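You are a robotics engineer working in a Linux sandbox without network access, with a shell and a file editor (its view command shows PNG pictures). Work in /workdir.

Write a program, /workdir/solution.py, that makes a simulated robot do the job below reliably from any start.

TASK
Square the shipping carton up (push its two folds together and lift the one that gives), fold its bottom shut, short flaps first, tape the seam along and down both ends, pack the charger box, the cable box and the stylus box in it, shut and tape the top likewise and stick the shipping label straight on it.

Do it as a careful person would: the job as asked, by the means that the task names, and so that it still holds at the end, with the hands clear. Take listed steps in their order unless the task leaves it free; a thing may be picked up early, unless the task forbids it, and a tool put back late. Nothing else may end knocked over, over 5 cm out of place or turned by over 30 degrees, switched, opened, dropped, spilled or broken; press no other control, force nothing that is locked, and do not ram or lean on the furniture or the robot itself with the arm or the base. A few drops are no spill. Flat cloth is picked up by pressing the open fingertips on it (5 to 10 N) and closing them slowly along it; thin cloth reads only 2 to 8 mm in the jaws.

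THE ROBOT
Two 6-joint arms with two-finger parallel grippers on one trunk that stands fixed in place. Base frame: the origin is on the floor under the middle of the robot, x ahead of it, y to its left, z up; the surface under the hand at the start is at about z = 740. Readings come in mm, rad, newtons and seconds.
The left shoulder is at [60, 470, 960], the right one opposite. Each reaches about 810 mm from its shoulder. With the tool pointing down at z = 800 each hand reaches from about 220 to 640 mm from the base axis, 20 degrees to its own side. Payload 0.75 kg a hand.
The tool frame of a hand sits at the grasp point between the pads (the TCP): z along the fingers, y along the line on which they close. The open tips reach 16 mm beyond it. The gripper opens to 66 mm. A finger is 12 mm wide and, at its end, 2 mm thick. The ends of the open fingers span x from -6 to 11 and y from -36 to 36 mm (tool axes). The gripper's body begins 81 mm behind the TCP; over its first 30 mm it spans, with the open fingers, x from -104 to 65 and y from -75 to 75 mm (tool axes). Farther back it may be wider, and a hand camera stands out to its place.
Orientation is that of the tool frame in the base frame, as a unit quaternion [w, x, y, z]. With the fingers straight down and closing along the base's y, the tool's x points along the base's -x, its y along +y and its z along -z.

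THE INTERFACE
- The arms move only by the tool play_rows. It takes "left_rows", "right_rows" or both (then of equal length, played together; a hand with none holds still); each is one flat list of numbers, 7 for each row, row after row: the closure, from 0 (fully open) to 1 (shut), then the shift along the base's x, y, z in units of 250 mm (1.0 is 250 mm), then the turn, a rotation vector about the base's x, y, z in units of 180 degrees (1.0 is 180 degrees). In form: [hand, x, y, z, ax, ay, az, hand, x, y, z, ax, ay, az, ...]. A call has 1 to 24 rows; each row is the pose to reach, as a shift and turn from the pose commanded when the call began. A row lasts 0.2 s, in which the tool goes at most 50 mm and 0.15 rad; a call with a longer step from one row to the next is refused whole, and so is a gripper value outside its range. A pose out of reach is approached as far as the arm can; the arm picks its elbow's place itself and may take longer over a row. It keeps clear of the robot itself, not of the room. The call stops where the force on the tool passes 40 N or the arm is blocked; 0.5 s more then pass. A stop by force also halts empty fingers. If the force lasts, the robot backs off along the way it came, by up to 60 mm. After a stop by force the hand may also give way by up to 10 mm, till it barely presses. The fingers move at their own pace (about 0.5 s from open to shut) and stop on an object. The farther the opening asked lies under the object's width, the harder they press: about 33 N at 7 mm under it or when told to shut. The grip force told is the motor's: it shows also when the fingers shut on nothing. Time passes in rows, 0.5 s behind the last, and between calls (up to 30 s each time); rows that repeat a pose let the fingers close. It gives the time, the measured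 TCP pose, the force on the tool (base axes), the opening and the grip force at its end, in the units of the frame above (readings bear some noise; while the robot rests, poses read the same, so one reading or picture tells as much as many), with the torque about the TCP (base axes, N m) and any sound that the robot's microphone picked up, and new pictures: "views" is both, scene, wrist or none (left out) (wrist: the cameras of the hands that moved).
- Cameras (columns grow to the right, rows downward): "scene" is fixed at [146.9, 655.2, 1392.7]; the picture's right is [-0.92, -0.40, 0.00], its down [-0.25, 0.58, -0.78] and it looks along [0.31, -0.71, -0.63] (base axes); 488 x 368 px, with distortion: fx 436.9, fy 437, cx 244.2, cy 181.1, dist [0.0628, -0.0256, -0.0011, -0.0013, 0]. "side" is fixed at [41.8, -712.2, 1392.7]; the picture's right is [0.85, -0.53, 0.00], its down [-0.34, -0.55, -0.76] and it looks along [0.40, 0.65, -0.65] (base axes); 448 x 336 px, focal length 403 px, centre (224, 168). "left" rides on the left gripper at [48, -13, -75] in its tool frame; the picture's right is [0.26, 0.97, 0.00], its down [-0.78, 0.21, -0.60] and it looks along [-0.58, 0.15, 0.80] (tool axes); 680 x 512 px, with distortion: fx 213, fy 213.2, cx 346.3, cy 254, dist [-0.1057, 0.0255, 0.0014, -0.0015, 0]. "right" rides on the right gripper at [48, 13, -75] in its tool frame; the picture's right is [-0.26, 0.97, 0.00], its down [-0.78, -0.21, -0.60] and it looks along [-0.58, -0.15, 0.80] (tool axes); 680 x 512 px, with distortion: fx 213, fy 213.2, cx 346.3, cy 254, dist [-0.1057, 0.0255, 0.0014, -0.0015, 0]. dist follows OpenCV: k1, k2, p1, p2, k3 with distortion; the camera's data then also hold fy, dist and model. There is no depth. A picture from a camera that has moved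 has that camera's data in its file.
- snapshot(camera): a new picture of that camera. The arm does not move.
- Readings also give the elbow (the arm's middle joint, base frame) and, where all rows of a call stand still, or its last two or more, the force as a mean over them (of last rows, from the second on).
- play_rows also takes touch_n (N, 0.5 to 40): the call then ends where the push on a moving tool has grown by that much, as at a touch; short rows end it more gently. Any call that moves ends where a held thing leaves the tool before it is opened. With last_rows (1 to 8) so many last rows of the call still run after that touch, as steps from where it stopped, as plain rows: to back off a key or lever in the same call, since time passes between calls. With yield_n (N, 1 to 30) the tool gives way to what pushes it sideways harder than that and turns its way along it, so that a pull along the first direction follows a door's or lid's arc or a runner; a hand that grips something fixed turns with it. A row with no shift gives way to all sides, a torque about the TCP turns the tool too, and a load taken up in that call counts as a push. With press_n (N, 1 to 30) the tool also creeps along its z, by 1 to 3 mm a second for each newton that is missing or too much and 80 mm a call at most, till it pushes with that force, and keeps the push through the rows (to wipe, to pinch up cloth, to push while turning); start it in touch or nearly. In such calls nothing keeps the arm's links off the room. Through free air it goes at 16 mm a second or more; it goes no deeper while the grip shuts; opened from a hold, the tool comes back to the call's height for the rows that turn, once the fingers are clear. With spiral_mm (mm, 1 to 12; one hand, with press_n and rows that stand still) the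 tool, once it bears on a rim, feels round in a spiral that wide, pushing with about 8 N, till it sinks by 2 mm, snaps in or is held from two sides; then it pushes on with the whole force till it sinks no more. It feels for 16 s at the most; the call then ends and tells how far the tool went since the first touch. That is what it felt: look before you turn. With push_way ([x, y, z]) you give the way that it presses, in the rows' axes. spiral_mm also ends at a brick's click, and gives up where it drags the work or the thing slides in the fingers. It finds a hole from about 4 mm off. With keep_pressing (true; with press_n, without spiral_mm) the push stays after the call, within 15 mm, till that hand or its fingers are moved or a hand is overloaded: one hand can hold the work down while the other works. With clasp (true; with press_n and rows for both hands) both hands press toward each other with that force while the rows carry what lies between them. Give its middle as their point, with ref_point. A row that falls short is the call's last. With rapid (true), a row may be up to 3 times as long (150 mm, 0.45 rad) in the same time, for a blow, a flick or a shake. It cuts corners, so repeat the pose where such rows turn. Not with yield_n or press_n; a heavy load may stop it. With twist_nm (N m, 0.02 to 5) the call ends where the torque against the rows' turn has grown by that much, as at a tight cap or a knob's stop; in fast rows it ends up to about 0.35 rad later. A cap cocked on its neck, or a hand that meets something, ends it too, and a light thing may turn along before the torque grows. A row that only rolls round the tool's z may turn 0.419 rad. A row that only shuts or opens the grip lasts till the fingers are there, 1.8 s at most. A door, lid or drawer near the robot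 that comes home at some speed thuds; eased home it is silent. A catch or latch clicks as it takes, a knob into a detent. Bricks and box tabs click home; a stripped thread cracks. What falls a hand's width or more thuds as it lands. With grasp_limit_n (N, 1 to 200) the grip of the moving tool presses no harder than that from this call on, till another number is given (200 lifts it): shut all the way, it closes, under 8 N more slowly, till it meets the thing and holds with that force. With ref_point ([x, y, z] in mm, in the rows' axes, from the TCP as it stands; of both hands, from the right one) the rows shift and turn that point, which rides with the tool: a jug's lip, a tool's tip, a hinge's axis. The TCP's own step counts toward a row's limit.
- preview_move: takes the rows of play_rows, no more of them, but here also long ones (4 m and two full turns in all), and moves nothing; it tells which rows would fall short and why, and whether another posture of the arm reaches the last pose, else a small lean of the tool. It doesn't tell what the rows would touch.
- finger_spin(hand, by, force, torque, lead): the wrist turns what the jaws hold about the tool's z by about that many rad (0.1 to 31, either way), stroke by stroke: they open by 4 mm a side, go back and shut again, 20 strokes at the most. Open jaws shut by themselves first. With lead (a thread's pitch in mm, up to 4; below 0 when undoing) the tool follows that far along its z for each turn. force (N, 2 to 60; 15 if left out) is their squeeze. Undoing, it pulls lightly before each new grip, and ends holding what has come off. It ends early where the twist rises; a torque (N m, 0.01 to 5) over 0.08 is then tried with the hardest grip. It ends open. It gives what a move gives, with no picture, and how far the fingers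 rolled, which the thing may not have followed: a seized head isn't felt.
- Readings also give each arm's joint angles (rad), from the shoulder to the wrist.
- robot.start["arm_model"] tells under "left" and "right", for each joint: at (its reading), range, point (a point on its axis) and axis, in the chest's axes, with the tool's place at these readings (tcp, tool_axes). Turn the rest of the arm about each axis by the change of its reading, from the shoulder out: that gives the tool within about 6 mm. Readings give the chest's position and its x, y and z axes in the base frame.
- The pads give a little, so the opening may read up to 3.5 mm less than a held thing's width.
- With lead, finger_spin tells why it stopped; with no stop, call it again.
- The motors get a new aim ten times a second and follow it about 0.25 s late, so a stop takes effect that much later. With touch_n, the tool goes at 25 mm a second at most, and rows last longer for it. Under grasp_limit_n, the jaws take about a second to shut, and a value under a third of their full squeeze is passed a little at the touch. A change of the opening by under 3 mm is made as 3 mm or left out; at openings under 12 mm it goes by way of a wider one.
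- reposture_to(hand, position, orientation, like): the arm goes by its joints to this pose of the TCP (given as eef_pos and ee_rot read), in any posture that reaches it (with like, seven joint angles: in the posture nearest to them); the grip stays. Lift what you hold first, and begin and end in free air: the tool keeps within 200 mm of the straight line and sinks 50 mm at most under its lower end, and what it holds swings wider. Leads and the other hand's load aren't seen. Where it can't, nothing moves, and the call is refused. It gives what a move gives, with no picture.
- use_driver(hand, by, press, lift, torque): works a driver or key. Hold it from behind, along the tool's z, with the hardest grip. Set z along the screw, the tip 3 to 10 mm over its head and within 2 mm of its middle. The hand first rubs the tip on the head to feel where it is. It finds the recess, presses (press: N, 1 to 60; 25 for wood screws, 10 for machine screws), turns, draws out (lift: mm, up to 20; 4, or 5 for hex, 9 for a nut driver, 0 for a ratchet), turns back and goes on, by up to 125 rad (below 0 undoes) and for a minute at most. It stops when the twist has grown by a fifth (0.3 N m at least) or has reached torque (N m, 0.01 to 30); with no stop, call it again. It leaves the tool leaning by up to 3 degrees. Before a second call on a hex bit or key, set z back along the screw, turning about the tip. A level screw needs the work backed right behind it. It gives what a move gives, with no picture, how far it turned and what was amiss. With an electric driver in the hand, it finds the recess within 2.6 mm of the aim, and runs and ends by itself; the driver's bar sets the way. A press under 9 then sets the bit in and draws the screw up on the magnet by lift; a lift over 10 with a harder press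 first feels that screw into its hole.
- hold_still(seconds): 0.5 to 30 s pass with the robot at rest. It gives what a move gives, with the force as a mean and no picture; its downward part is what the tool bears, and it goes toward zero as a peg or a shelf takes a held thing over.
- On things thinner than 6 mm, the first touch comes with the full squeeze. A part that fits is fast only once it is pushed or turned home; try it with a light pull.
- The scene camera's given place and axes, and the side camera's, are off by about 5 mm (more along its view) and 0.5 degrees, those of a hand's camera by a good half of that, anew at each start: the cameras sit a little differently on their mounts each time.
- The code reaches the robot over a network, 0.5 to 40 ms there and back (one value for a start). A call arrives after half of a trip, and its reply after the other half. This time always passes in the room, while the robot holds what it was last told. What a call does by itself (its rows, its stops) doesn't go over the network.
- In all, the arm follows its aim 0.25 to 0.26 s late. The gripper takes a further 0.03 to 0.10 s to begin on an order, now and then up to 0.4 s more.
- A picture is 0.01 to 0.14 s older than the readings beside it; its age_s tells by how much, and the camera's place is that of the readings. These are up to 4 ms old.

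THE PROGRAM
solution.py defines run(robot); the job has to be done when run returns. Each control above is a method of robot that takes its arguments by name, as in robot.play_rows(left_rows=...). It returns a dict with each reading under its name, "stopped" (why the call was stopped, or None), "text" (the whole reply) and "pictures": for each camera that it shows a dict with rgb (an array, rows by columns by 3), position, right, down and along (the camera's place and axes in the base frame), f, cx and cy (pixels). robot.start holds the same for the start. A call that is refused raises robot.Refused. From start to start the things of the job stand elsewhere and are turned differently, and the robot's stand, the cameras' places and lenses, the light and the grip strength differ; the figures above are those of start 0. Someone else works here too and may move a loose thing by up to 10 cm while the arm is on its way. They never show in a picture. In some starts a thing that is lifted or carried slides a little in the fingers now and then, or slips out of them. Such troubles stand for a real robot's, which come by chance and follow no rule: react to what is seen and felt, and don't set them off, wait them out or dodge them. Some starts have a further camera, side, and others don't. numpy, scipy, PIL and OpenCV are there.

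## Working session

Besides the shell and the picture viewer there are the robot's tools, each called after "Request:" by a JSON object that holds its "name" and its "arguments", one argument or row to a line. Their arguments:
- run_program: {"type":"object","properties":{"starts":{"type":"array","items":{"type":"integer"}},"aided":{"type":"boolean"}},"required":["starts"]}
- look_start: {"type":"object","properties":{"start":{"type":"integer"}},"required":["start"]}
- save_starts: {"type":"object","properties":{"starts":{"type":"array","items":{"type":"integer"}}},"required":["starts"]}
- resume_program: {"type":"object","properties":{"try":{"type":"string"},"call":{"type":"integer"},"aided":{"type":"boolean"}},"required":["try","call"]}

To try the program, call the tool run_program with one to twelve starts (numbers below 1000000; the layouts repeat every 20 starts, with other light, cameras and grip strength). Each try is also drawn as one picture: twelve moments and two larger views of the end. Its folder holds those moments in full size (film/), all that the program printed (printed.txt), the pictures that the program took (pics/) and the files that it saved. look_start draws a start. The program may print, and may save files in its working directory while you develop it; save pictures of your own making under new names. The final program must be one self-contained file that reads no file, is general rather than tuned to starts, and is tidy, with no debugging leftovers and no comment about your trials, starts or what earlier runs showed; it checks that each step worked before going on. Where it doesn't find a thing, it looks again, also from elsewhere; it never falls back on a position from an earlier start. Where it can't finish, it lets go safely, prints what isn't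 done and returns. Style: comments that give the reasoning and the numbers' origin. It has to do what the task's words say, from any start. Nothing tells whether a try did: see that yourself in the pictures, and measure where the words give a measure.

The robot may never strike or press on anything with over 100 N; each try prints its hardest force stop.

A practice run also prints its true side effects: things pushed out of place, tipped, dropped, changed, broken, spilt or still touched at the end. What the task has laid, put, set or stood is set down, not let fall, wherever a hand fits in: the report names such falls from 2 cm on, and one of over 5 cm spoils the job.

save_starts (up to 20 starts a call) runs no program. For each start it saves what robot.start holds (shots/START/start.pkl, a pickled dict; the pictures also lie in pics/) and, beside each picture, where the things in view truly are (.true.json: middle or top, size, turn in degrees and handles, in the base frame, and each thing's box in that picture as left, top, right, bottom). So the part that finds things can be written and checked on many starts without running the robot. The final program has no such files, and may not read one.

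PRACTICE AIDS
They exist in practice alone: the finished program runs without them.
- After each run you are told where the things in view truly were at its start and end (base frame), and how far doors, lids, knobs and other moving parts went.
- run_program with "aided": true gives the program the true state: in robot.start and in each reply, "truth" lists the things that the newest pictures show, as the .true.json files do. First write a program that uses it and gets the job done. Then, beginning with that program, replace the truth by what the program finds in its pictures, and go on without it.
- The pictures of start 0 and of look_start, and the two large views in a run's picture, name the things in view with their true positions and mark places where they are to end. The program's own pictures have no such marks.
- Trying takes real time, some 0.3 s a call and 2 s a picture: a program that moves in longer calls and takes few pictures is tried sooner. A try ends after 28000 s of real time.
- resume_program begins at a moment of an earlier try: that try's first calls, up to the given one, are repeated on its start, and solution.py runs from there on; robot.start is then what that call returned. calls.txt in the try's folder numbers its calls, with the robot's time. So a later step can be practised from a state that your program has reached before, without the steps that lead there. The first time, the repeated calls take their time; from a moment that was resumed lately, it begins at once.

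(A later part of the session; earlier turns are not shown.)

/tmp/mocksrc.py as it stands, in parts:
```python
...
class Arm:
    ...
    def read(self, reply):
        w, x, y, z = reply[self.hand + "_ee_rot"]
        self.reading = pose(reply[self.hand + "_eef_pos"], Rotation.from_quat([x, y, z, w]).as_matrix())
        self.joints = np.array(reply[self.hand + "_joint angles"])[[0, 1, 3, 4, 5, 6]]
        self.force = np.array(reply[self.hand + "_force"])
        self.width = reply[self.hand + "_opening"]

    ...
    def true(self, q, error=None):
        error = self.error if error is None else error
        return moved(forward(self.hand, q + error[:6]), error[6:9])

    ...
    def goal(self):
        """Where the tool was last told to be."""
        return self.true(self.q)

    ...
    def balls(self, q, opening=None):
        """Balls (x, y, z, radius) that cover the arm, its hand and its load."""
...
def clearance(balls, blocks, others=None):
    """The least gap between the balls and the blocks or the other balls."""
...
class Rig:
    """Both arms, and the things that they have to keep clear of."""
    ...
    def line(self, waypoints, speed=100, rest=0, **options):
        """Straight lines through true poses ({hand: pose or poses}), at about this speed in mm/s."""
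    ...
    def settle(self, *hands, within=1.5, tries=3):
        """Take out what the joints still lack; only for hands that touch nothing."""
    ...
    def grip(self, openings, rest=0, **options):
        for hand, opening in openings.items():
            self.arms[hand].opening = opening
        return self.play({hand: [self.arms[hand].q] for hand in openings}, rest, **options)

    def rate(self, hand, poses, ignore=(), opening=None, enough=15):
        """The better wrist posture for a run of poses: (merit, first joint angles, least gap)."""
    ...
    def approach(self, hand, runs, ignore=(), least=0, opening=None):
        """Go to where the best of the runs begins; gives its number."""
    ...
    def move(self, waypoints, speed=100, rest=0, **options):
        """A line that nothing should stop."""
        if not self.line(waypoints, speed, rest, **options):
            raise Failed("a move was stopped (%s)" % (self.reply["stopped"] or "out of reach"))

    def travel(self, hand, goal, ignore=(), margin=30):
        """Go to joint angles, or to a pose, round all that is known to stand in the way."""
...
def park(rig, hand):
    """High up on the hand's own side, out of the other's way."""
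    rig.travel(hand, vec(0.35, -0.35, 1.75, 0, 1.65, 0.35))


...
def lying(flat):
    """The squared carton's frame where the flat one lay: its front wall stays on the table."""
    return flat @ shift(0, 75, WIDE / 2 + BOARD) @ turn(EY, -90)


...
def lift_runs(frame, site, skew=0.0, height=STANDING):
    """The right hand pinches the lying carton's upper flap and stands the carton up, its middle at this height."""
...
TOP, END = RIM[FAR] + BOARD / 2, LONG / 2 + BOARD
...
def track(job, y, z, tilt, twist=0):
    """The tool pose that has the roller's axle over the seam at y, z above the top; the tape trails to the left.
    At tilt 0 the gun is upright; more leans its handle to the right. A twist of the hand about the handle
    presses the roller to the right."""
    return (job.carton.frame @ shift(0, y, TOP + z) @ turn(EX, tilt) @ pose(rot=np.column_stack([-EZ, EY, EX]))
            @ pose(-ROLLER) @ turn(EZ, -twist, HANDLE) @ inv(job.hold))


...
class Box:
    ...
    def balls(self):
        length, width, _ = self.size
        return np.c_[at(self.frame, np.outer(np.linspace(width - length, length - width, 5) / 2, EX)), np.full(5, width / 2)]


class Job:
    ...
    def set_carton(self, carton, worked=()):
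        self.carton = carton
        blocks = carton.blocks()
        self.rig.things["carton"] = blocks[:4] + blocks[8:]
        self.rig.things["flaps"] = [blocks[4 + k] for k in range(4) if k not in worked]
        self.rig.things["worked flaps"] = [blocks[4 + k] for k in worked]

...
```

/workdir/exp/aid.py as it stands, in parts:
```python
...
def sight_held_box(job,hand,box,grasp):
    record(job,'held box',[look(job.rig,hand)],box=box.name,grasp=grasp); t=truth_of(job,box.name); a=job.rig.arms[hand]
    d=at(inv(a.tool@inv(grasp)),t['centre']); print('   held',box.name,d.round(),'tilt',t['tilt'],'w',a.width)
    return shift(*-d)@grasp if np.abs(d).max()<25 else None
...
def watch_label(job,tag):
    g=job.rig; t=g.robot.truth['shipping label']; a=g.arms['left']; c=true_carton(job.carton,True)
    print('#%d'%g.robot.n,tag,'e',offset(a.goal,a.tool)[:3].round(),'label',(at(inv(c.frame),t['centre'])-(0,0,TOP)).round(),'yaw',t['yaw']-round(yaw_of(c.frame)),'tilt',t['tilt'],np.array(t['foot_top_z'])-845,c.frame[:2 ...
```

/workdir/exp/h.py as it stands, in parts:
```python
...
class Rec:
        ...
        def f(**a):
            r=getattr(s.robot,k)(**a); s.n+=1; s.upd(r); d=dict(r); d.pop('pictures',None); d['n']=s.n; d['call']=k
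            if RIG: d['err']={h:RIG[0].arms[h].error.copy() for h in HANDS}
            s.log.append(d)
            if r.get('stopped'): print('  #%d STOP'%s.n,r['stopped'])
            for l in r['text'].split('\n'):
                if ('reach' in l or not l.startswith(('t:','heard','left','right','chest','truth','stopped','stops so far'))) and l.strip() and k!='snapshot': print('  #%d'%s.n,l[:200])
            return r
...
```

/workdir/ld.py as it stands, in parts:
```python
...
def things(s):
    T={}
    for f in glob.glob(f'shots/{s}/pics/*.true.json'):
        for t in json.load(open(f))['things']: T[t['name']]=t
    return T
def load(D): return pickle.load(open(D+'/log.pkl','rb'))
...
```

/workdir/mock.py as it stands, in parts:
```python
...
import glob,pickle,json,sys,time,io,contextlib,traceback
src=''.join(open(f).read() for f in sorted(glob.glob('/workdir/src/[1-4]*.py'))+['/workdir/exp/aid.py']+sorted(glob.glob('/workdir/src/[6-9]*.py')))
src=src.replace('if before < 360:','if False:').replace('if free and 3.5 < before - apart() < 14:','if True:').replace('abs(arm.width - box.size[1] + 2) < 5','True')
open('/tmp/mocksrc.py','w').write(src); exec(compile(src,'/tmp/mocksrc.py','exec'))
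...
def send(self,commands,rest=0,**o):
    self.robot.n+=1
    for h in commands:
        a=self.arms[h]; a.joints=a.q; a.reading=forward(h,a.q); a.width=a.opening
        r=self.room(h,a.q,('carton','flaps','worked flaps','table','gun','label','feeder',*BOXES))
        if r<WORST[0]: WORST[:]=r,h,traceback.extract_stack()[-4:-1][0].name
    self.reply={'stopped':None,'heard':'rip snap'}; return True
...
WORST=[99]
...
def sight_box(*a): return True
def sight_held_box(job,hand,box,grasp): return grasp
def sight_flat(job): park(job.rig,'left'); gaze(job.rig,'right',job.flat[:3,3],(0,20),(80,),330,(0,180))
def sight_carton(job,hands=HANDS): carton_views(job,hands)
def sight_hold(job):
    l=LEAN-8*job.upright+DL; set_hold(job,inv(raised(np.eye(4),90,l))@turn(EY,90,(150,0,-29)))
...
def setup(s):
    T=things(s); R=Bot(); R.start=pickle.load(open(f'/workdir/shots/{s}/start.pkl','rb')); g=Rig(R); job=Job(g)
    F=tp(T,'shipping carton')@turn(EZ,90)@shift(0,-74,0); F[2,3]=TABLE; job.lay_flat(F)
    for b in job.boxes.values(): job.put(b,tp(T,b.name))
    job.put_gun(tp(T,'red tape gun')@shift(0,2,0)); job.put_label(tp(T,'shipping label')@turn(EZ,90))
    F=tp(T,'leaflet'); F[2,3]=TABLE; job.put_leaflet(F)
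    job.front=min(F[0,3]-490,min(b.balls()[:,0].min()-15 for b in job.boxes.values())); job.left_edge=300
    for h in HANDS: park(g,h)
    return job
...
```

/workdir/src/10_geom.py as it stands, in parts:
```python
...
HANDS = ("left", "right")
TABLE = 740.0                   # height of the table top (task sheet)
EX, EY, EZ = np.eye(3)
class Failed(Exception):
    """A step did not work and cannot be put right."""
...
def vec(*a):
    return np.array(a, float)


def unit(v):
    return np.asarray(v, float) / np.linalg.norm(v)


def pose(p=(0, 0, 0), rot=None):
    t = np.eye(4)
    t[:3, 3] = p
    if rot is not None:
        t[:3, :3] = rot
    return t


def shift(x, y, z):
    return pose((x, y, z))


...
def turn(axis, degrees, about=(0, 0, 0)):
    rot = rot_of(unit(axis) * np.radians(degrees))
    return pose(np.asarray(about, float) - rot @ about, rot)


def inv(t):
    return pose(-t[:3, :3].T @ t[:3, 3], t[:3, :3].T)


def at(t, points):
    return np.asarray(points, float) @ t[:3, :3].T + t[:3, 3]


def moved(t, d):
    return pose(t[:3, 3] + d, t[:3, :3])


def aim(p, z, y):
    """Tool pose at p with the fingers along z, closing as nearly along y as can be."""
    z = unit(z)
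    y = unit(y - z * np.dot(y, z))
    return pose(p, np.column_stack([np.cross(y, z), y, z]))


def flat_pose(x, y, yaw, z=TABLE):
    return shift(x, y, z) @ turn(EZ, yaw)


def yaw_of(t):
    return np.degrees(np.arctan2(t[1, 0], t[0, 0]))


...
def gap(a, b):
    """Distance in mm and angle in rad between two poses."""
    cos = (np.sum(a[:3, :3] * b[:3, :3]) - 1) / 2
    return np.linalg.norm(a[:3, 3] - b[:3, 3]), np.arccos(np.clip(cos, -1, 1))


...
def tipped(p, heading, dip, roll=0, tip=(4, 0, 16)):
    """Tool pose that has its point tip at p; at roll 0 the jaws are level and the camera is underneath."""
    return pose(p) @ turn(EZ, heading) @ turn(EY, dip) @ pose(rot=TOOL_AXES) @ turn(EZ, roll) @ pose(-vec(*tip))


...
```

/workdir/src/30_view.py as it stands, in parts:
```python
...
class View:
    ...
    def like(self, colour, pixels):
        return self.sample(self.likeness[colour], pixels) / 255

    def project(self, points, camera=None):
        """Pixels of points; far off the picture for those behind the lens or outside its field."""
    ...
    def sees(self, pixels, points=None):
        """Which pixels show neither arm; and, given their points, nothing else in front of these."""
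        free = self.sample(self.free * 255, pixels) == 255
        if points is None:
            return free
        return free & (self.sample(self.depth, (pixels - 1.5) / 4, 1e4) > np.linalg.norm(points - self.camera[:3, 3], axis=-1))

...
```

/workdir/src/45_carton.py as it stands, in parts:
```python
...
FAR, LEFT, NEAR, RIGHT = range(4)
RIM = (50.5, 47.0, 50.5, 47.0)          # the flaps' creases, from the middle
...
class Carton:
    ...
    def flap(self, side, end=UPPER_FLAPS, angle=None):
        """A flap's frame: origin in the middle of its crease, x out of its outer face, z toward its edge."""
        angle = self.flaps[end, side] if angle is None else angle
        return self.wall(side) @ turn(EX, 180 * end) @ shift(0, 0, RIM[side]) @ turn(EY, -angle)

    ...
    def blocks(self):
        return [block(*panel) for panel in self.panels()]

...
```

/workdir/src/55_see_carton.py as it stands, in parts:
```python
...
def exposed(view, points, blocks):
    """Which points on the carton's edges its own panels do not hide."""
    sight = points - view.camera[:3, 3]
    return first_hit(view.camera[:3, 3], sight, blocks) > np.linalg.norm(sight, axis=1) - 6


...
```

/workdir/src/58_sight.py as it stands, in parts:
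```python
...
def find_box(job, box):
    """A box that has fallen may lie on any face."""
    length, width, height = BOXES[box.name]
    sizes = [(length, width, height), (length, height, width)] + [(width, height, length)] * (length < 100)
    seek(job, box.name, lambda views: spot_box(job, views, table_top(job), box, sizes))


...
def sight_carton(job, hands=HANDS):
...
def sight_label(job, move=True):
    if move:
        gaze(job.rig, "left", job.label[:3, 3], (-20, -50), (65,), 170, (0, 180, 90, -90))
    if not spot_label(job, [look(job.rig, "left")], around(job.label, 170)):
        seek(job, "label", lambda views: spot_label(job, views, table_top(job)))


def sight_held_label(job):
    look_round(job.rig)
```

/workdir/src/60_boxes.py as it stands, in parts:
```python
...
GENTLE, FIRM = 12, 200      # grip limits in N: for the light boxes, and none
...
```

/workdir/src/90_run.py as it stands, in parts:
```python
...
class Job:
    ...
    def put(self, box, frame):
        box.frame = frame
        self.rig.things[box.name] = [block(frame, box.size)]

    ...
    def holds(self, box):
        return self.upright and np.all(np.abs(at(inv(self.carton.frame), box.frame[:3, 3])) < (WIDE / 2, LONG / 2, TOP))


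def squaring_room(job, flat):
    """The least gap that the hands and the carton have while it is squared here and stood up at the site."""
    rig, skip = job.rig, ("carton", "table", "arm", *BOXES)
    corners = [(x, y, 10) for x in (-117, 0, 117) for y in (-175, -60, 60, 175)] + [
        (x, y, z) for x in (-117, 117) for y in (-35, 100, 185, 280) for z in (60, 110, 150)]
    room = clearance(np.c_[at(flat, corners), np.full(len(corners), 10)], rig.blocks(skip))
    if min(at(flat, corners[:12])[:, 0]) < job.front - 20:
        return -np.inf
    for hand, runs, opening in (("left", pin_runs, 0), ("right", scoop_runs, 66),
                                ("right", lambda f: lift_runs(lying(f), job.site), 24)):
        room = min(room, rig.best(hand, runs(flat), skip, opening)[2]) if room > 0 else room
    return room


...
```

View /workdir/v/a.png

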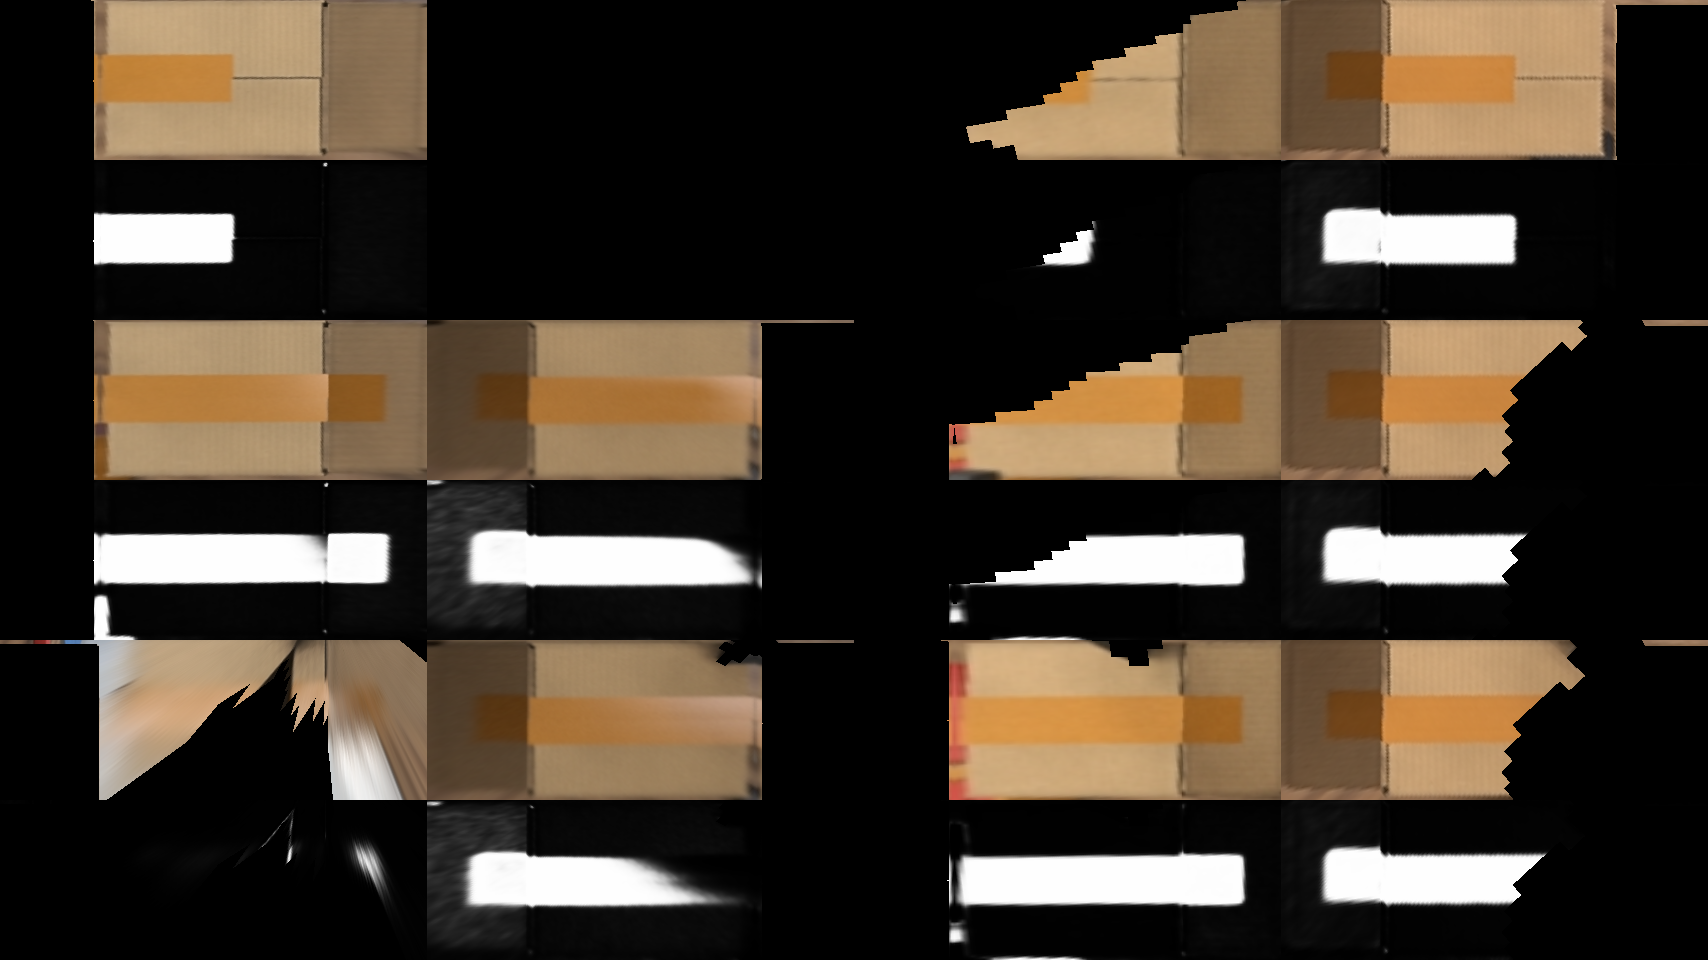

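```bash
cd /workdir && cat >> src/55_see_carton.py <<'E'


def tape_gaps(job, views):
    """Where no view shows tape: mm along the seam from its middle, going on down the end walls."""
    along = np.arange(-155, 156, 10)
    points = at(job.carton.frame, np.c_[0 * along, np.clip(along, -END - 2, END + 2), TOP + 1 - np.maximum(np.abs(along) - END, 0)])
    taped = [view.sees(pixels, points) & exposed(view, points, job.carton.blocks()) & (view.like("orange", pixels) > 0.5)
             for view in views for pixels in [view.project(points)]]
    return along[~np.any(taped, 0)]
E
python3 - <<'E'
s=open('mock.py').read()
s=s.replace("""sorted(glob.glob('/workdir/src/[1-4]*.py'))+['/workdir/exp/aid.py']+sorted(glob.glob('/workdir/src/[6-9]*.py')))""","""sorted(glob.glob('/workdir/src/*.py')))""")
s=s.replace("def sight_held_box(job,hand,box,grasp): return grasp\n","shade=nop\n")
s=s.replace("job.front=min(F[0,3]-490,min(b.balls()[:,0].min()-15 for b in job.boxes.values())); job.left_edge=300","job.front,job.left_edge=EDGES[s]")
s=s.replace("DL=0\n","DL=0\nEDGES=[(249,444),(189,348),(198,396),(288,390),(198,396),(243,387),(291,300),(198,300),(186,393),(177,342),(249,348),(174,396),(243,339),(200,350),(192,495),(177,345),(294,300),(294,291),(291,396),(189,393)]\n")
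open('mock.py','w').write(s)
E
python3 - <<'E'
import pickle,numpy as np
L=pickle.load(open('/workdir/layouts.pkl','rb'))
for s in range(20):
    T=L[s]; print(s,*['%s %d,%d/%d'%(n[:3] if n!='shipping label' else 'lab',*T[n]['centre'][:2],T[n]['yaw']) for n in ('shipping carton','shipping label','leaflet','stylus box','cable box','charger box','red tape gun')])
E
python3 lay.py; cat lay.py | head -30
```

```text
0 shi 375,-110/-92 lab 585,111/-67 lea 772,-196/-91 sty 281,178/-80 cab 403,78/-49 cha 419,226/76 red 549,-545/20
1 shi 321,-224/-91 lab 526,45/-124 lea 649,-342/-86 sty 251,68/-93 cab 455,173/0 cha 348,-23/-114 red 405,-683/5
2 shi 378,-210/-86 lab 485,95/-90 lea 724,-250/-90 sty 270,75/-88 cab 337,87/107 cha 513,-29/-168 red 399,-586/10
3 shi 452,-180/-109 lab 624,64/-88 lea 769,-244/-81 sty 392,132/-102 cab 555,233/54 cha 494,-3/-95 red 554,-613/27
4 shi 375,-175/-90 lab 485,95/-90 lea 724,-250/-90 sty 252,113/-85 cab 392,135/107 cha 357,4/-106 red 399,-586/10
5 shi 434,-181/-67 lab 597,64/-62 lea 772,-308/-91 sty 314,58/-107 cab 444,169/11 cha 431,33/176 red 422,-557/7
6 shi 475,-275/-90 lab 585,-5/-90 lea 824,-350/-90 sty 425,32/161 cab 495,139/20 cha 461,-119/-162 red 499,-686/10
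7 shi 408,-272/-75 lab 488,-12/-98 lea 762,-284/-92 sty 291,17/-175 cab 328,116/4 cha 394,-89/-90 red 422,-658/-8
8 shi 317,-161/-65 lab 470,54/-70 lea 633,-243/-88 sty 270,110/10 cab 230,209/-72 cha 313,25/-87 red 350,-584/32
9 shi 344,-239/-96 lab 423,35/-84 lea 635,-385/-94 sty 287,109/143 cab 536,-108/-172 cha 281,-62/-86 red 331,-639/11
10 shi 421,-165/-53 lab 562,55/-85 lea 782,-228/-91 sty 340,28/-165 cab 607,-70/-26 cha 355,132/119 red 540,-611/-9
11 shi 300,-242/-78 lab 335,88/-89 lea 622,-259/-92 sty 412,-20/-176 cab 262,247/175 cha 264,-54/162 red 486,-602/17
12 shi 455,-258/-100 lab 535,45/-90 lea 774,-300/-90 sty 320,25/-88 cab 408,142/101 cha 434,-39/-106 red 449,-636/10
13 shi 425,-175/-90 lab 535,95/-90 lea 774,-250/-90 sty 329,128/106 cab 434,150/140 cha 427,10/13 red 449,-586/10
14 shi 424,-91/-92 lab 526,179/-107 lea 704,-155/-108 sty 258,123/-97 cab 357,255/98 cha 356,84/37 red 381,-495/9
15 shi 395,-259/-108 lab 435,45/-90 lea 674,-300/-90 sty 220,25/-88 cab 320,160/-34 cha 386,-58/-7 red 349,-636/10
16 shi 495,-277/-98 lab 574,62/-90 lea 824,-350/-90 sty 371,-53/102 cab 423,98/-126 cha 495,-84/-64 red 518,-675/-10
17 shi 475,-275/-90 lab 585,-5/-90 lea 824,-350/-90 sty 415,30/174 cab 446,138/-80 cha 454,-111/-21 red 499,-686/10
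18 shi 475,-175/-90 lab 585,95/-90 lea 824,-250/-90 sty 370,75/-88 cab 455,112/122 cha 477,-3/-59 red 499,-586/10
19 shi 401,-132/-90 lab 523,117/-60 lea 636,-259/-92 sty 257,96/-95 cab 375,262/-33 cha 370,62/-165 red 490,-617/-11
from ld import *
ims=[]
for s in range(20):
    T=things(s); im=np.full((235,400,3),255,np.uint8); k=.3
    px=lambda p: np.int32(np.c_[(520-p[:,1])*k,(790-p[:,0])*k])
    def rect(F,sx,sy,c,cx=0,cy=0): cv2.polylines(im,[px(at(F,[(cx+a*sx/2,cy+b*sy/2,0) for a,b in((1,1),(1,-1),(-1,-1),(-1,1))]))],True,c,1)
    P=lambda n: flat_pose(*T[n]['centre'][:2],T[n]['yaw'])
    for v in range(-700,600,100): cv2.polylines(im,[px(np.array([[0,v],[800,v]]))],0,(235,235,235) if v else (170,170,170))
    for v in range(100,800,100): cv2.polylines(im,[px(np.array([[v,-900],[v,600]]))],0,(235,235,235))
    rect(flat_pose(0,0,0),350,1240,(90,90,90))
    for h in HANDS: cv2.circle(im,tuple(px(shoulder(h)[None])[0].tolist()),int(590*k),(200,230,200))
    if 'shipping carton' in T: F=P('shipping carton')@turn(EZ,90)@shift(0,-75,0); rect(F,254,370,(0,120,200))
    else: t=T['shipping carton inside']; rect(flat_pose(*t['top'][:2],t['yaw']+90)@shift(44,-75,0),254,370,(0,120,200))
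    for n,c in(('charger box',(120,120,120)),('cable box',(255,0,0)),('stylus box',(0,0,0)),('label feeder',(120,0,120)),('shipping label',(200,0,200)),('leaflet',(0,150,0))):
        if n in T: rect(P(n),*T[n]['size'][:2],c)
    if 'red tape gun' in T: G=P('red tape gun'); rect(G,107,107,(0,0,255),38,10); rect(G,307,23,(0,0,255),0,-17)
    cv2.putText(im,str(s),(2,14),0,.5,(0,0,0),1); cv2.rectangle(im,(0,0),(399,234),(0,0,0)); ims.append(im)
cv2.imwrite('v/a.png',np.vstack([np.hstack(ims[i:i+4]) for i in range(0,20,4)]))
```

View /workdir/v/a.png

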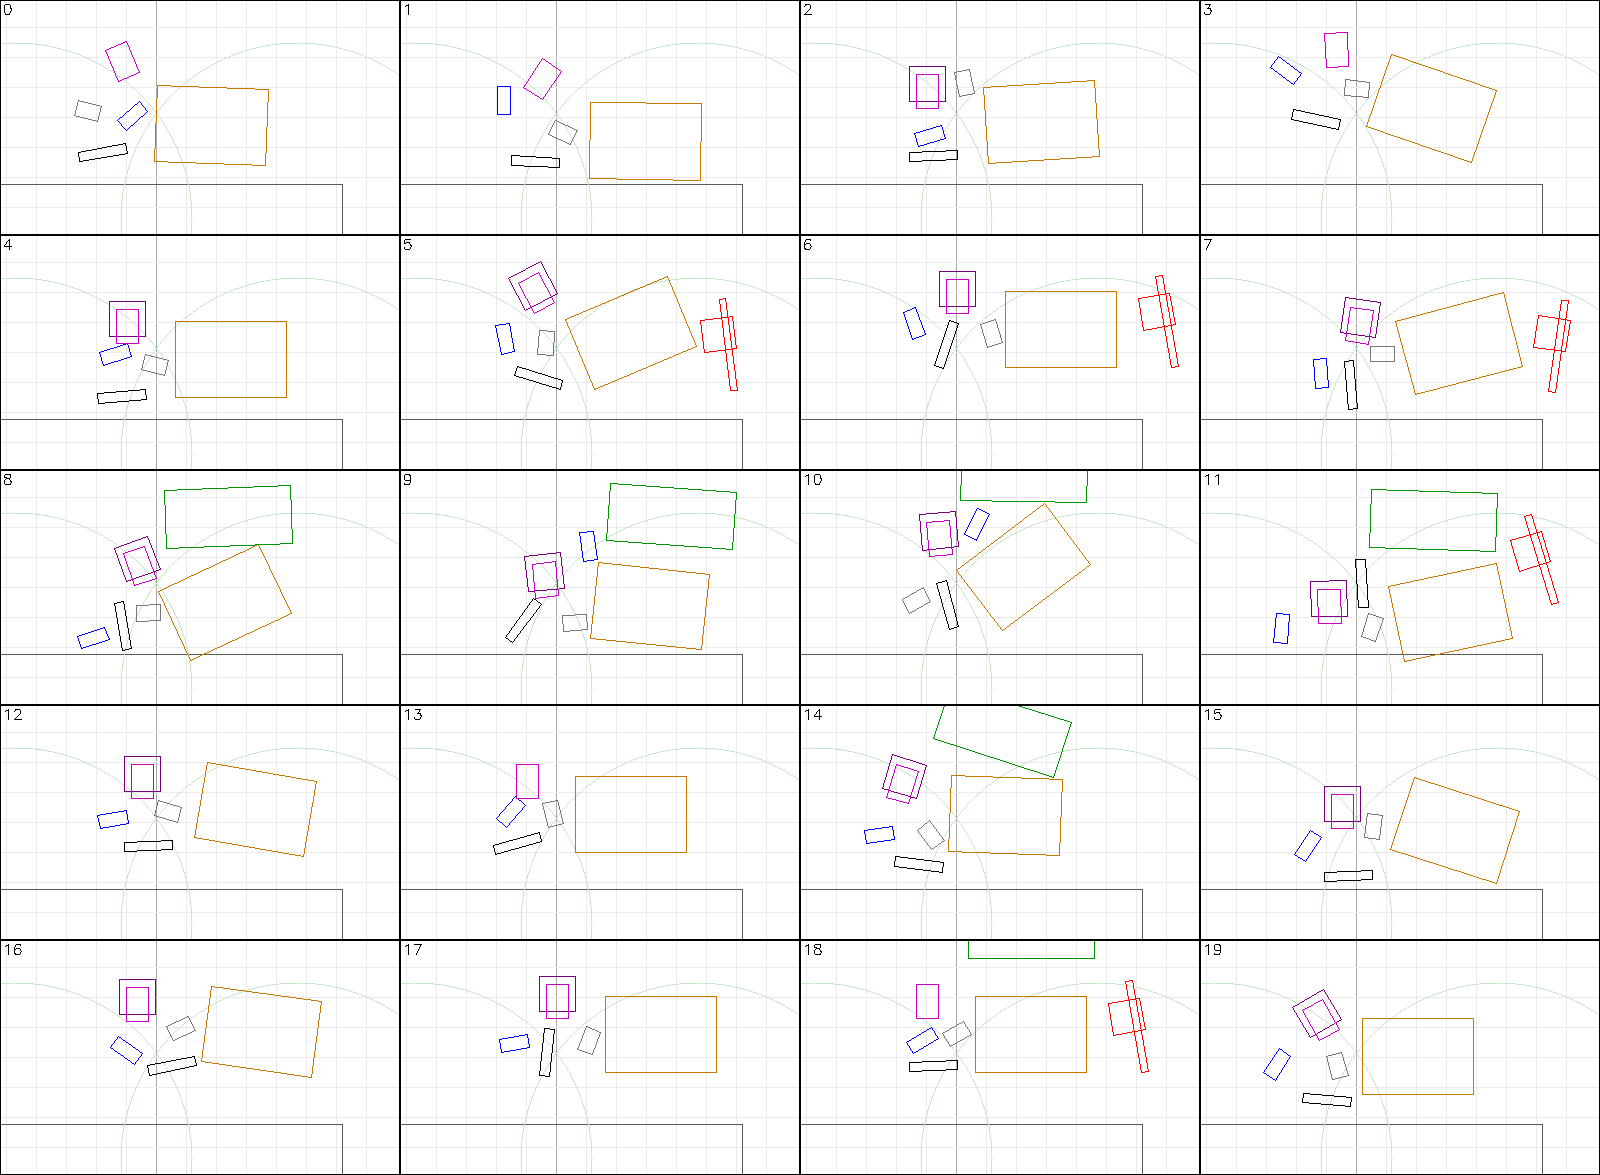

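```bash
cd /workdir && cat > src/85_label.py <<'E'


# ------------------------------------------------------------------ the label
# Its frame: origin in its middle, x along its length from the end that overhangs the feeder.

LABEL = (114.0, 76.0)
PINCH = 15 - LABEL[0] / 2


def label_run(job, heading, dip, roll_):
    """The left hand's way: in at the overhanging end, off the feeder, and down on the near flap. Hanging, the
    label's far end is 75 mm ahead of the fingers and 60 mm below; lying, it is 99 mm ahead."""
    hand = tipped((0, 0, 0), heading, dip, roll_, (2, 0, 14))
    back = unit(hand[:3, 2] * (1, 1, 0))
    taking = [job.label @ pose(p) @ hand for p in (PINCH * EX - 65 * back, PINCH * EX, (PINCH - 60, 0, 30), (PINCH - 60, 0, 130))]
    laying = [job.carton.frame @ shift(-38, y, TOP + z) @ turn(EZ, -90) @ turn(EY, steeper + 20 - dip) @ hand
              for y, z, steeper in ((20, 100, 0), (20, 75, 0), (22, 55, 0), (30, 40, 0), (38, 25, 2), (42, 14, 6))]
    return taking + laying + [moved(laying[-1], at(pose(rot=job.carton.frame[:3, :3]), d)) for d in ((0, 58, 0), (0, 78, 56))]


def stick_label(job):
    """Pinch the overhanging end, draw the label off, and lay it along the near flap, the drooping end first."""
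    rig = job.rig
    park(rig, "right")
    sight_label(job)
    ways = list(itertools.product((0, -20, 20, -40, -60), (20, 10, 30), (90, -90)))
    rig.grip({"left": 20}, grasp_limit_n=FIRM)
    way = ways[rig.approach("left", [label_run(job, *way) for way in ways], ("label", "carton", "flaps"))]
    sight_label(job, False)
    run = label_run(job, *way)
    rig.move({"left": run[:2]}, 40)
    rig.settle("left")
    rig.grip({"left": 0})
    rig.move({"left": run[2:4]}, 60)
    del rig.things["label"]
    rig.move({"left": run[4]})
    sight_held_label(job)
    rig.move({"left": run[5]}, 40)
    rig.settle("left")
    for k in range(6, 10):
        rig.move({"left": run[k]}, 40); watch_label(job, k)
    # The glue holds on to the lower finger, so the right hand pins the label while that is drawn out.
    presses = [[job.carton.frame @ tipped((-38, y, TOP + z), 90, dip, roll_) for y in (-35, -45, -15, 15, 45) for z in (30, 0, 30)]
               for dip in (60, 70) for roll_ in (0, 180)]
    rig.grip({"right": 44})
    press = presses[rig.approach("right", [press[:3] for press in presses], ("carton", "flaps"))]
    press = [moved(tool, -8 * EZ * (k % 3 == 1)) for k, tool in enumerate(press)]
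    rig.move({"right": press[1]}, 50); watch_label(job, 'pinned')
    rig.grip({"left": 8})
    rig.move({"left": run[10:]}, 30); watch_label(job, 'off')
    park(rig, "left")
    rig.move({"right": press[2:]}, 60); watch_label(job, 'pressed')
    sight_carton(job)
E
./mk20
```

```text
0 11s ok ['standing it up 8 right move', 'taping the top 0 right move']
1 12s ok ['standing it up 8 right move', 'taping the top 0 right move']
2 14s ok ['standing it up 8 right move', 'taping the top 0 right move']
3 11s ok []
4 12s ok ['standing it up 8 right move', 'taping the top 0 right move']
5 11s ok ['taping the top 0 right move']
6 14s packing: Failed('the charger box is not packed') in ['pack'] []
7 14s ok ['standing it up 8 right move', 'taping the top 0 right move']
8 7s packing: Failed('the cable box cannot be put aside') in ['pack', 'hand_over', 'put_aside'] ['standing it up 8 right move']
9 12s ok ['standing it up 8 right move', 'taping the bottom 3 right move', 'taping the top -3 right move']
10 6s packing: Failed('the cable box cannot be put aside') in ['pack', 'hand_over', 'put_aside'] []
11 0s making room: Failed('the stylus box cannot be put aside') in ['make_room', 'clear_away', 'hand_over', 'put_aside'] []
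12 12s ok ['taping the top 0 right move']
13 12s ok ['standing it up 8 right move', 'taping the top 0 right move']
14 11s ok ['taping the top 0 right move']
15 0s making room: Failed('the stylus box cannot be put aside') in ['make_room', 'clear_away', 'hand_over', 'put_aside'] []
16 12s packing: Failed('the stylus box is not packed') in ['pack'] []
17 3s standing it up: Failed('the right hand has no room') in ['stand_up', 'approach'] []
18 12s packing: Failed('the stylus box is not packed') in ['pack'] []
19 11s ok ['standing it up 8 right move', 'taping the top 0 right move', 'labelling 4 left approach']
```

```bash
cd /workdir && for s in 6 8 17 18; do echo "--- $s"; grep -v approach /tmp/mock$s.txt | grep -v '^  File\|^    [a-z^~]' | grep -v 'pushed\|lifted' | head -24 | cut -c1-150; done; cat > /tmp/a.py <<'E'
import sys; sys.path.insert(0,'/workdir')
import mock; from mock import *
orig=mock.Rig.room
for s in (0,9):
    job=setup(s); g=job.rig; job.site=flat_pose(385,-212,10); job.upright=True
    c=Carton(moved(job.site,TOP*EZ)); c.flaps[:]=90; job.set_carton(c); sight_hold(job); del g.things['gun']
    a=g.arms['right']; park(g,'left')
    for step in [(-END-60,90,25),(0,45,25),(0,-4,25),(-END,-4,10),(-END-26,4,78),(-END+2,-50,78),(-END-130,-45,40),(-END-210,-45,40),(-END-110,60,20),(END+40,35,0),(END+8,-48,0,20)]:
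        q=g.rate('right',[track(job,*step)],('carton','flaps','table'))[1]
        if q is None: print(step,None); continue
        B=a.balls(q)[:-2]; print(s,step,q.round(2),{n:round(clearance(B,b)) for n,b in g.things.items() if b and clearance(B,b)<20 and n not in('carton','flaps')})
E
python3 /tmp/a.py
```

```text
--- 6
== making room
site [ 401. -212.] flat [ 475. -349.] 0.0 place [ 400. -350.] 0.0 7.18660090990759
   carry left stylus box 6 gap 43
   carry right charger box 7 gap 18
   carry left charger box 6 gap 20
== squaring the carton
== standing it up
== folding the bottom shut
== taping the bottom
== turning it over
== opening the top
== packing
   carry left stylus box 22 gap 12
   carry right stylus box 19 gap 1
   carry left cable box 8 gap 20
   carry right cable box 34 gap 1
   carry left charger box 8 gap 20
   carry right charger box 16 gap -9
   carry left charger box 8 gap 20
   carry right charger box 16 gap -9
   carry left charger box 8 gap 20
   carry right charger box 16 gap -9
   carry left charger box 8 gap 20
   carry right charger box 16 gap -9
--- 8
== making room
site [ 385. -212.] flat [ 348.3 -228.1] 25.0 place [ 340. -270.] -10.0 4.396672347940719
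   carry left charger box 0 gap 25
== squaring the carton
== standing it up
== folding the bottom shut
== taping the bottom
== turning it over
== opening the top
== packing
   carry left stylus box 0 gap 16
   carry right stylus box 18 gap 1
Traceback (most recent call last):
Failed: the cable box cannot be put aside
--- 17
== making room
site [ 404. -212.] flat [ 475. -349.] 0.0 place [ 400. -350.] 0.0 7.18660090990759
   carry left stylus box 6 gap 22
   carry right charger box 8 gap 24
   carry left charger box 8 gap 26
== squaring the carton
== standing it up
Traceback (most recent call last):
Failed: the right hand has no room
--- 18
== making room
site [ 401. -212.] flat [ 475. -249.] 0.0 place [ 440. -270.] 0.0 15.0
   carry left stylus box 0 gap 36
   carry left charger box 16 gap 13
== squaring the carton
== standing it up
== folding the bottom shut
== taping the bottom
== turning it over
== opening the top
== packing
   carry left stylus box 9 gap 16
   carry right stylus box 45 gap -18
   carry left stylus box 9 gap 21
   carry right stylus box 45 gap -18
   carry left stylus box 9 gap 21
   carry right stylus box 45 gap -18
   carry left stylus box 9 gap 21
   carry right stylus box 45 gap -18
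   carry left stylus box 9 gap 21
   carry right stylus box 45 gap -18
   carry left stylus box 9 gap 21
   carry right stylus box 45 gap -18
   carry left stylus box 9 gap 21
0 (-173.5, 90, 25) [-0.3 -0.4  1.9  0.7  1.1 -0.4] {}
0 (0, 45, 25) [ 0.5 -0.4  2.   0.2  0.7  0.4] {}
0 (0, -4, 25) [ 0.5 -0.4  2.2  0.2  0.5  0.3] {}
0 (-113.5, -4, 10) [ 0.4 -0.4  2.1 -0.   0.7  0.3] {}
0 (-139.5, 4, 78) [-0.8  0.5  2.   1.3  1.6 -1.1] {}
0 (-111.5, -50, 78) [-0.7  0.6  2.1  1.4  1.5 -1.2] {}
0 (-243.5, -45, 40) [-0.7  0.1  2.   1.1  1.2 -1.1] {}
0 (-323.5, -45, 40) [-0.8  0.3  1.7  1.   1.4 -1.1] {}
0 (-223.5, 60, 20) [-0.3 -0.3  1.9  0.7  1.1 -0.5] {}
0 (153.5, 35, 0) [ 1.2  0.3  1.2 -0.6  1.3  1.1] {}
0 (121.5, -48, 0, 20) [ 1.2  0.4  1.4 -0.8  1.3  1.1] {}
9 (-173.5, 90, 25) [-0.3 -0.4  1.9  0.7  1.1 -0.4] {}
9 (0, 45, 25) [ 0.5 -0.4  2.   0.2  0.7  0.4] {}
9 (0, -4, 25) [ 0.5 -0.4  2.2  0.2  0.5  0.3] {}
9 (-113.5, -4, 10) [ 0.4 -0.4  2.1 -0.   0.7  0.3] {}
9 (-139.5, 4, 78) [-0.8  0.5  2.   1.3  1.6 -1.1] {}
9 (-111.5, -50, 78) [-0.7  0.6  2.1  1.4  1.5 -1.2] {}
9 (-243.5, -45, 40) [-0.7  0.1  2.   1.1  1.2 -1.1] {}
9 (-323.5, -45, 40) [-0.8  0.3  1.7  1.   1.4 -1.1] {}
9 (-223.5, 60, 20) [-0.3 -0.3  1.9  0.7  1.1 -0.5] {}
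9 (153.5, 35, 0) [ 1.2  0.3  1.2 -0.6  1.3  1.1] {}
9 (121.5, -48, 0, 20) [ 1.2  0.4  1.4 -0.8  1.3  1.1] {}
```

```bash
cd /workdir && cat > src/60_boxes.py <<'E'


# ------------------------------------------------------------------ the boxes

CONTACT = (2, 0, 12)        # the fingers toe in, so they hold at this point of the tool frame
GENTLE, FIRM = 12, 200      # grip limits in N: for the light boxes, and none


def grasp_on(box, tilt, side):
    """The tool in the box's frame: from above across its width, the tips 13 mm down its sides."""
    return shift(0, 0, box.size[2] / 2 - 9) @ turn(EY, tilt) @ aim((0, 0, 0), -EZ, side * EY) @ pose(-vec(*CONTACT))


def holds_at(job, hand, box, frames, height=70, askew=(0,)):
    """For each grasp how well the hand can take the box, or leave it, at one of these frames:
    {(tilt, side): (merit, joint angles above it, the frame)}. Jaws that close askew turn the box straight."""
    rig, found = job.rig, {}
    for tilt, side, frame, yaw in itertools.product((0, 10, -10, 20, -20, 30, -30, 45, -45), (1, -1), frames, askew):
        tool = frame @ turn(EZ, yaw) @ grasp_on(box, tilt, side)
        merit, q, room = rig.rate(hand, [moved(tool, height * EZ), tool], (box.name, "arm"), box.size[1] + 10, 9)
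        merit -= 0.05 * abs(tilt) + 0.5 * abs(yaw)
        if room > -3 and merit > found.get((tilt, side), (-np.inf,))[0]:
            found[tilt, side] = merit, q, frame @ turn(EZ, yaw)
    return found


def pickups(job, hand, box):
    return holds_at(job, hand, box, [box.frame]) or holds_at(job, hand, box, [box.frame], askew=(20, -20))


def free_spots(job, box, keep_out, near):
    """Places on the table with room for the box and the fingers, those nearest to a point first."""
    blocks = job.rig.blocks((box.name, "table")) + keep_out
    length, width, height = box.size
    balls = np.outer(np.linspace(width - length, length - width, 5) / 2, EX)
    spots = [flat_pose(x, y, yaw, TABLE + height / 2) for x in range(220, 600, 20) for y in range(-160, 440, 20)
             for yaw in (0, 45, 90, 135)]
    for spot in sorted(spots, key=lambda s: np.linalg.norm(s[:2, 3] - near)):
        centres = at(spot, balls)
        if (min(centres[:, 0].min() - job.front, job.left_edge - centres[:, 1].max()) > width / 2 + 10
                and clearance(np.c_[centres, np.full(5, width / 2 + 18)], blocks) > 0):
            yield spot


def carry(job, hand, box, starts, ends):
    """Take the box and set it down, by the best grasp that both ends allow; False if there is none.
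    If the box has moved or gets lost, it is looked for anew."""
    rig, arm = job.rig, job.rig.arms[hand]
    if not starts.keys() & ends.keys():
        return False
    way = max(starts.keys() & ends.keys(), key=lambda k: starts[k][0] + ends[k][0] - 2 * np.abs(starts[k][1] - ends[k][1]).sum())
    (_, above, seen), (_, over, end), grasp, planned = starts[way], ends[way], grasp_on(box, *way), box.frame
    print('   carry',hand,box.name,way,round(yaw_of(inv(planned)@seen)),'merits %.0f %.0f'%(starts[way][0],ends[way][0]),end[:2,3].round())
    park(rig, HANDS[hand == "left"])
    rig.grip({hand: 66}, grasp_limit_n=FIRM)
    rig.travel(hand, above)
    # The second look comes at the last moment, with the fingertips just over the box.
    for height in (27, 0):
        if not sight_box(job, hand, box) or np.any(np.array(gap(planned, box.frame)) > (15, 0.2)):
            return lost(job, hand, box)
        arm.opening = min(box.size[1] + 18 + abs(yaw_of(inv(planned) @ seen)), 66)
        rig.move({hand: moved(box.frame @ inv(planned) @ seen @ grasp, height * EZ)}, 60, rest=3)
        if height:
            rig.settle(hand)
    rig.grip({hand: 0}, grasp_limit_n=GENTLE)
    del rig.things[box.name]
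    arm.load = np.c_[at(inv(grasp) @ inv(box.frame), box.balls()[:, :3]), box.balls()[:, 3]]
    try:
        rig.move({hand: moved(arm.goal, 70 * EZ)})
        rig.travel(hand, over)
        rig.move({hand: moved(end @ grasp, 25 * EZ)})
        rig.settle(hand)
    except Failed:
        if arm.width > 12:
            raise
    if arm.width < 12:
        job.put(box, box.frame)
        return lost(job, hand, box)
    rig.line({hand: end @ grasp}, 50)
    rig.grip({hand: box.size[1] + 7}, grasp_limit_n=FIRM)
    arm.load = np.zeros((0, 4))
    rig.move({hand: arm.true(over)})
    job.put(box, flat_pose(*end[:2, 3], yaw_of(end), end[2, 3]))
    return True


def lost(job, hand, box):
    arm = job.rig.arms[hand]
    arm.load = np.zeros((0, 4))
    job.rig.grip({hand: 66}, grasp_limit_n=FIRM)
    job.rig.move({hand: moved(arm.goal, max(TABLE + 85 - arm.goal[2, 3], 0) * EZ)})
    find_box(job, box)
    return True


def put_aside(job, hand, box, keep_out, near, suits):
    """Carry the box to a free spot near a point that suits what comes next; False if that cannot be done."""
    starts = pickups(job, hand, box)
    spots = itertools.islice(free_spots(job, box, keep_out, near), 250 if starts else 0)
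    return any(carry(job, hand, box, starts, holds_at(job, hand, box, [spot, spot @ turn(EZ, 180)])) for spot in spots if suits(spot))


def clear_away(job, keep_out):
    """Move the boxes that lie in the zones of the work to the left part of the table; the right hand brings to the
    middle those that the left one does not reach. Later the carton would bar the way to them."""
    for _ in range(12):
        in_way = [box for box in job.boxes.values() if clearance(box.balls(), keep_out) < 0 or not pickups(job, "left", box)]
        in_way.sort(key=lambda box: -box.frame[1, 3])
        if not (any(put_aside(job, "left", box, keep_out, vec(job.front + 120, 260), lambda spot: True) for box in in_way)
                or any(put_aside(job, "right", box, [], vec(job.front + 80, 0), lambda spot: holds_at(job, "left", box, [spot]))
                       for box in in_way if not pickups(job, "left", box))):
            return


def packed_frames(job, box):
    """Where a box is let go. The stylus and cable boxes lie side by side and the charger box across both, which
    leaves the short flaps room to swing. Off the middle the hand leans, to keep its body between the flaps."""
    floor = job.carton.frame @ shift(0, 0, -RIM[LEFT] + 4 + box.size[2] / 2)
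    if box.name == "charger box":
        return [floor @ shift(0, 0, job.boxes["cable box"].size[2]) @ turn(EZ, yaw) for yaw in (0, 180)]
    side = -1 if box.name == "stylus box" else 1
    return [floor @ shift(26 * side, 0, box.size[1] / 2 * np.sin(np.radians(lean)))
            @ turn(EY, -side * lean) @ turn(EZ, yaw) for lean in (8, 13) for yaw in (90, -90)]


def pack(job):
    """Only the right hand reaches into the carton; the left one brings it the boxes that lie too far."""
    for box in job.boxes.values():
        for _ in range(8):
            if job.holds(box):
                job.rig.things.pop(box.name, None)
                break
            sight_carton(job, ["right"])
            inside = holds_at(job, "right", box, packed_frames(job, box), 200)
            if not (carry(job, "right", box, pickups(job, "right", box), inside) or any(
                    put_aside(job, hand, box, [], vec(job.front + 80, 0),
                              lambda spot: holds_at(job, "right", box, [spot]).keys() & inside.keys()) for hand in HANDS)):
                raise Failed("no hand can bring the %s" % box.name)
        else:
            raise Failed("the %s is not packed" % box.name)
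E
python3 - <<'E'
s=open('mock.py').read()
s=s.replace(".replace('abs(arm.width - box.size[1] + 2) < 5','True')",".replace('arm.width < 12','False')")
s=s.replace("if r<WORST[0]: WORST[:]=r,h,traceback.extract_stack()[-4:-1][0].name","if r<WORST[0]: B=a.balls(a.q)[:-2]; WORST[:]=r,h,[f.name for f in traceback.extract_stack()][2:-3]+[n for n,b in self.things.items() if b and abs(clearance(B,b)-r)<.01]")
open('mock.py','w').write(s)
s=open('src/90_run.py').read()
s=s.replace("lift_runs(lying(f), job.site), 24)","lift_runs(lying(f), job.site, -8), 24)")
open('src/90_run.py','w').write(s)
E
./mk20
```

```text
0 11s ok ["standing it up 8 right ['move', 'robot']", "taping the top 0 right ['roll', 'move']"]
1 11s ok ["standing it up 8 right ['move', 'robot']", "packing 7 right ['carry', 'move', 'robot']", "taping the top 0 right ['roll', 'move']"]
2 13s ok ["standing it up 8 right ['move', 'robot']", "taping the top 0 right ['roll', 'move']"]
3 11s ok []
4 13s ok ["standing it up 8 right ['move', 'robot']", "taping the top 0 right ['roll', 'move']"]
5 12s ok ["taping the top 0 right ['roll', 'move']"]
6 14s ok []
7 15s ok ["standing it up 8 right ['move', 'robot']", "taping the top 0 right ['roll', 'move']"]
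8 13s ok ["standing it up 8 right ['move', 'robot']", "packing -3 left ['<genexpr>', 'put_aside', '<genexpr>', 'carry', 'move', 'robot']", "taping the top 0 right ['roll', 'move']", "labelling 6 left ['approach', 'robot']"]
9 13s ok ["standing it up 8 right ['move', 'robot']", "taping the bottom 3 right ['take_gun', 'hang', 'move', 'leaflet']", "packing 7 right ['carry', 'move', 'robot']", "taping the top -3 right ['take_gun', 'hang', 'move', 'leaflet']"]
10 7s packing: Failed('no hand can bring the cable box') in ['pack'] []
11 12s labelling: Failed('the left hand has no room') in ['stick_label', 'approach'] ["standing it up 8 right ['move', 'robot']", "folding the top shut 5 left ['push_flaps', 'move']", "taping the top 0 right ['roll', 'move']"]
12 12s ok ["taping the top 0 right ['roll', 'move']"]
13 12s ok ["standing it up 8 right ['move', 'robot']", "taping the top 0 right ['roll', 'move']"]
14 11s ok ["taping the top 0 right ['roll', 'move']"]
15 13s ok ["making room -12 left ['clear_away', '<genexpr>', 'put_aside', '<genexpr>', 'carry', 'move', 'robot']", "standing it up 8 right ['move', 'robot']", "packing 7 right ['carry', 'move', 'robot']", "taping the top 0 right ['roll', 'move']"]
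16 13s ok []
17 14s ok ["standing it up 8 right ['move', 'robot']"]
18 13s ok []
19 12s ok ["standing it up 8 right ['move', 'robot']", "packing 7 right ['carry', 'move', 'robot']", "taping the top 0 right ['roll', 'move']", "labelling 4 left ['approach', 'robot']"]
```

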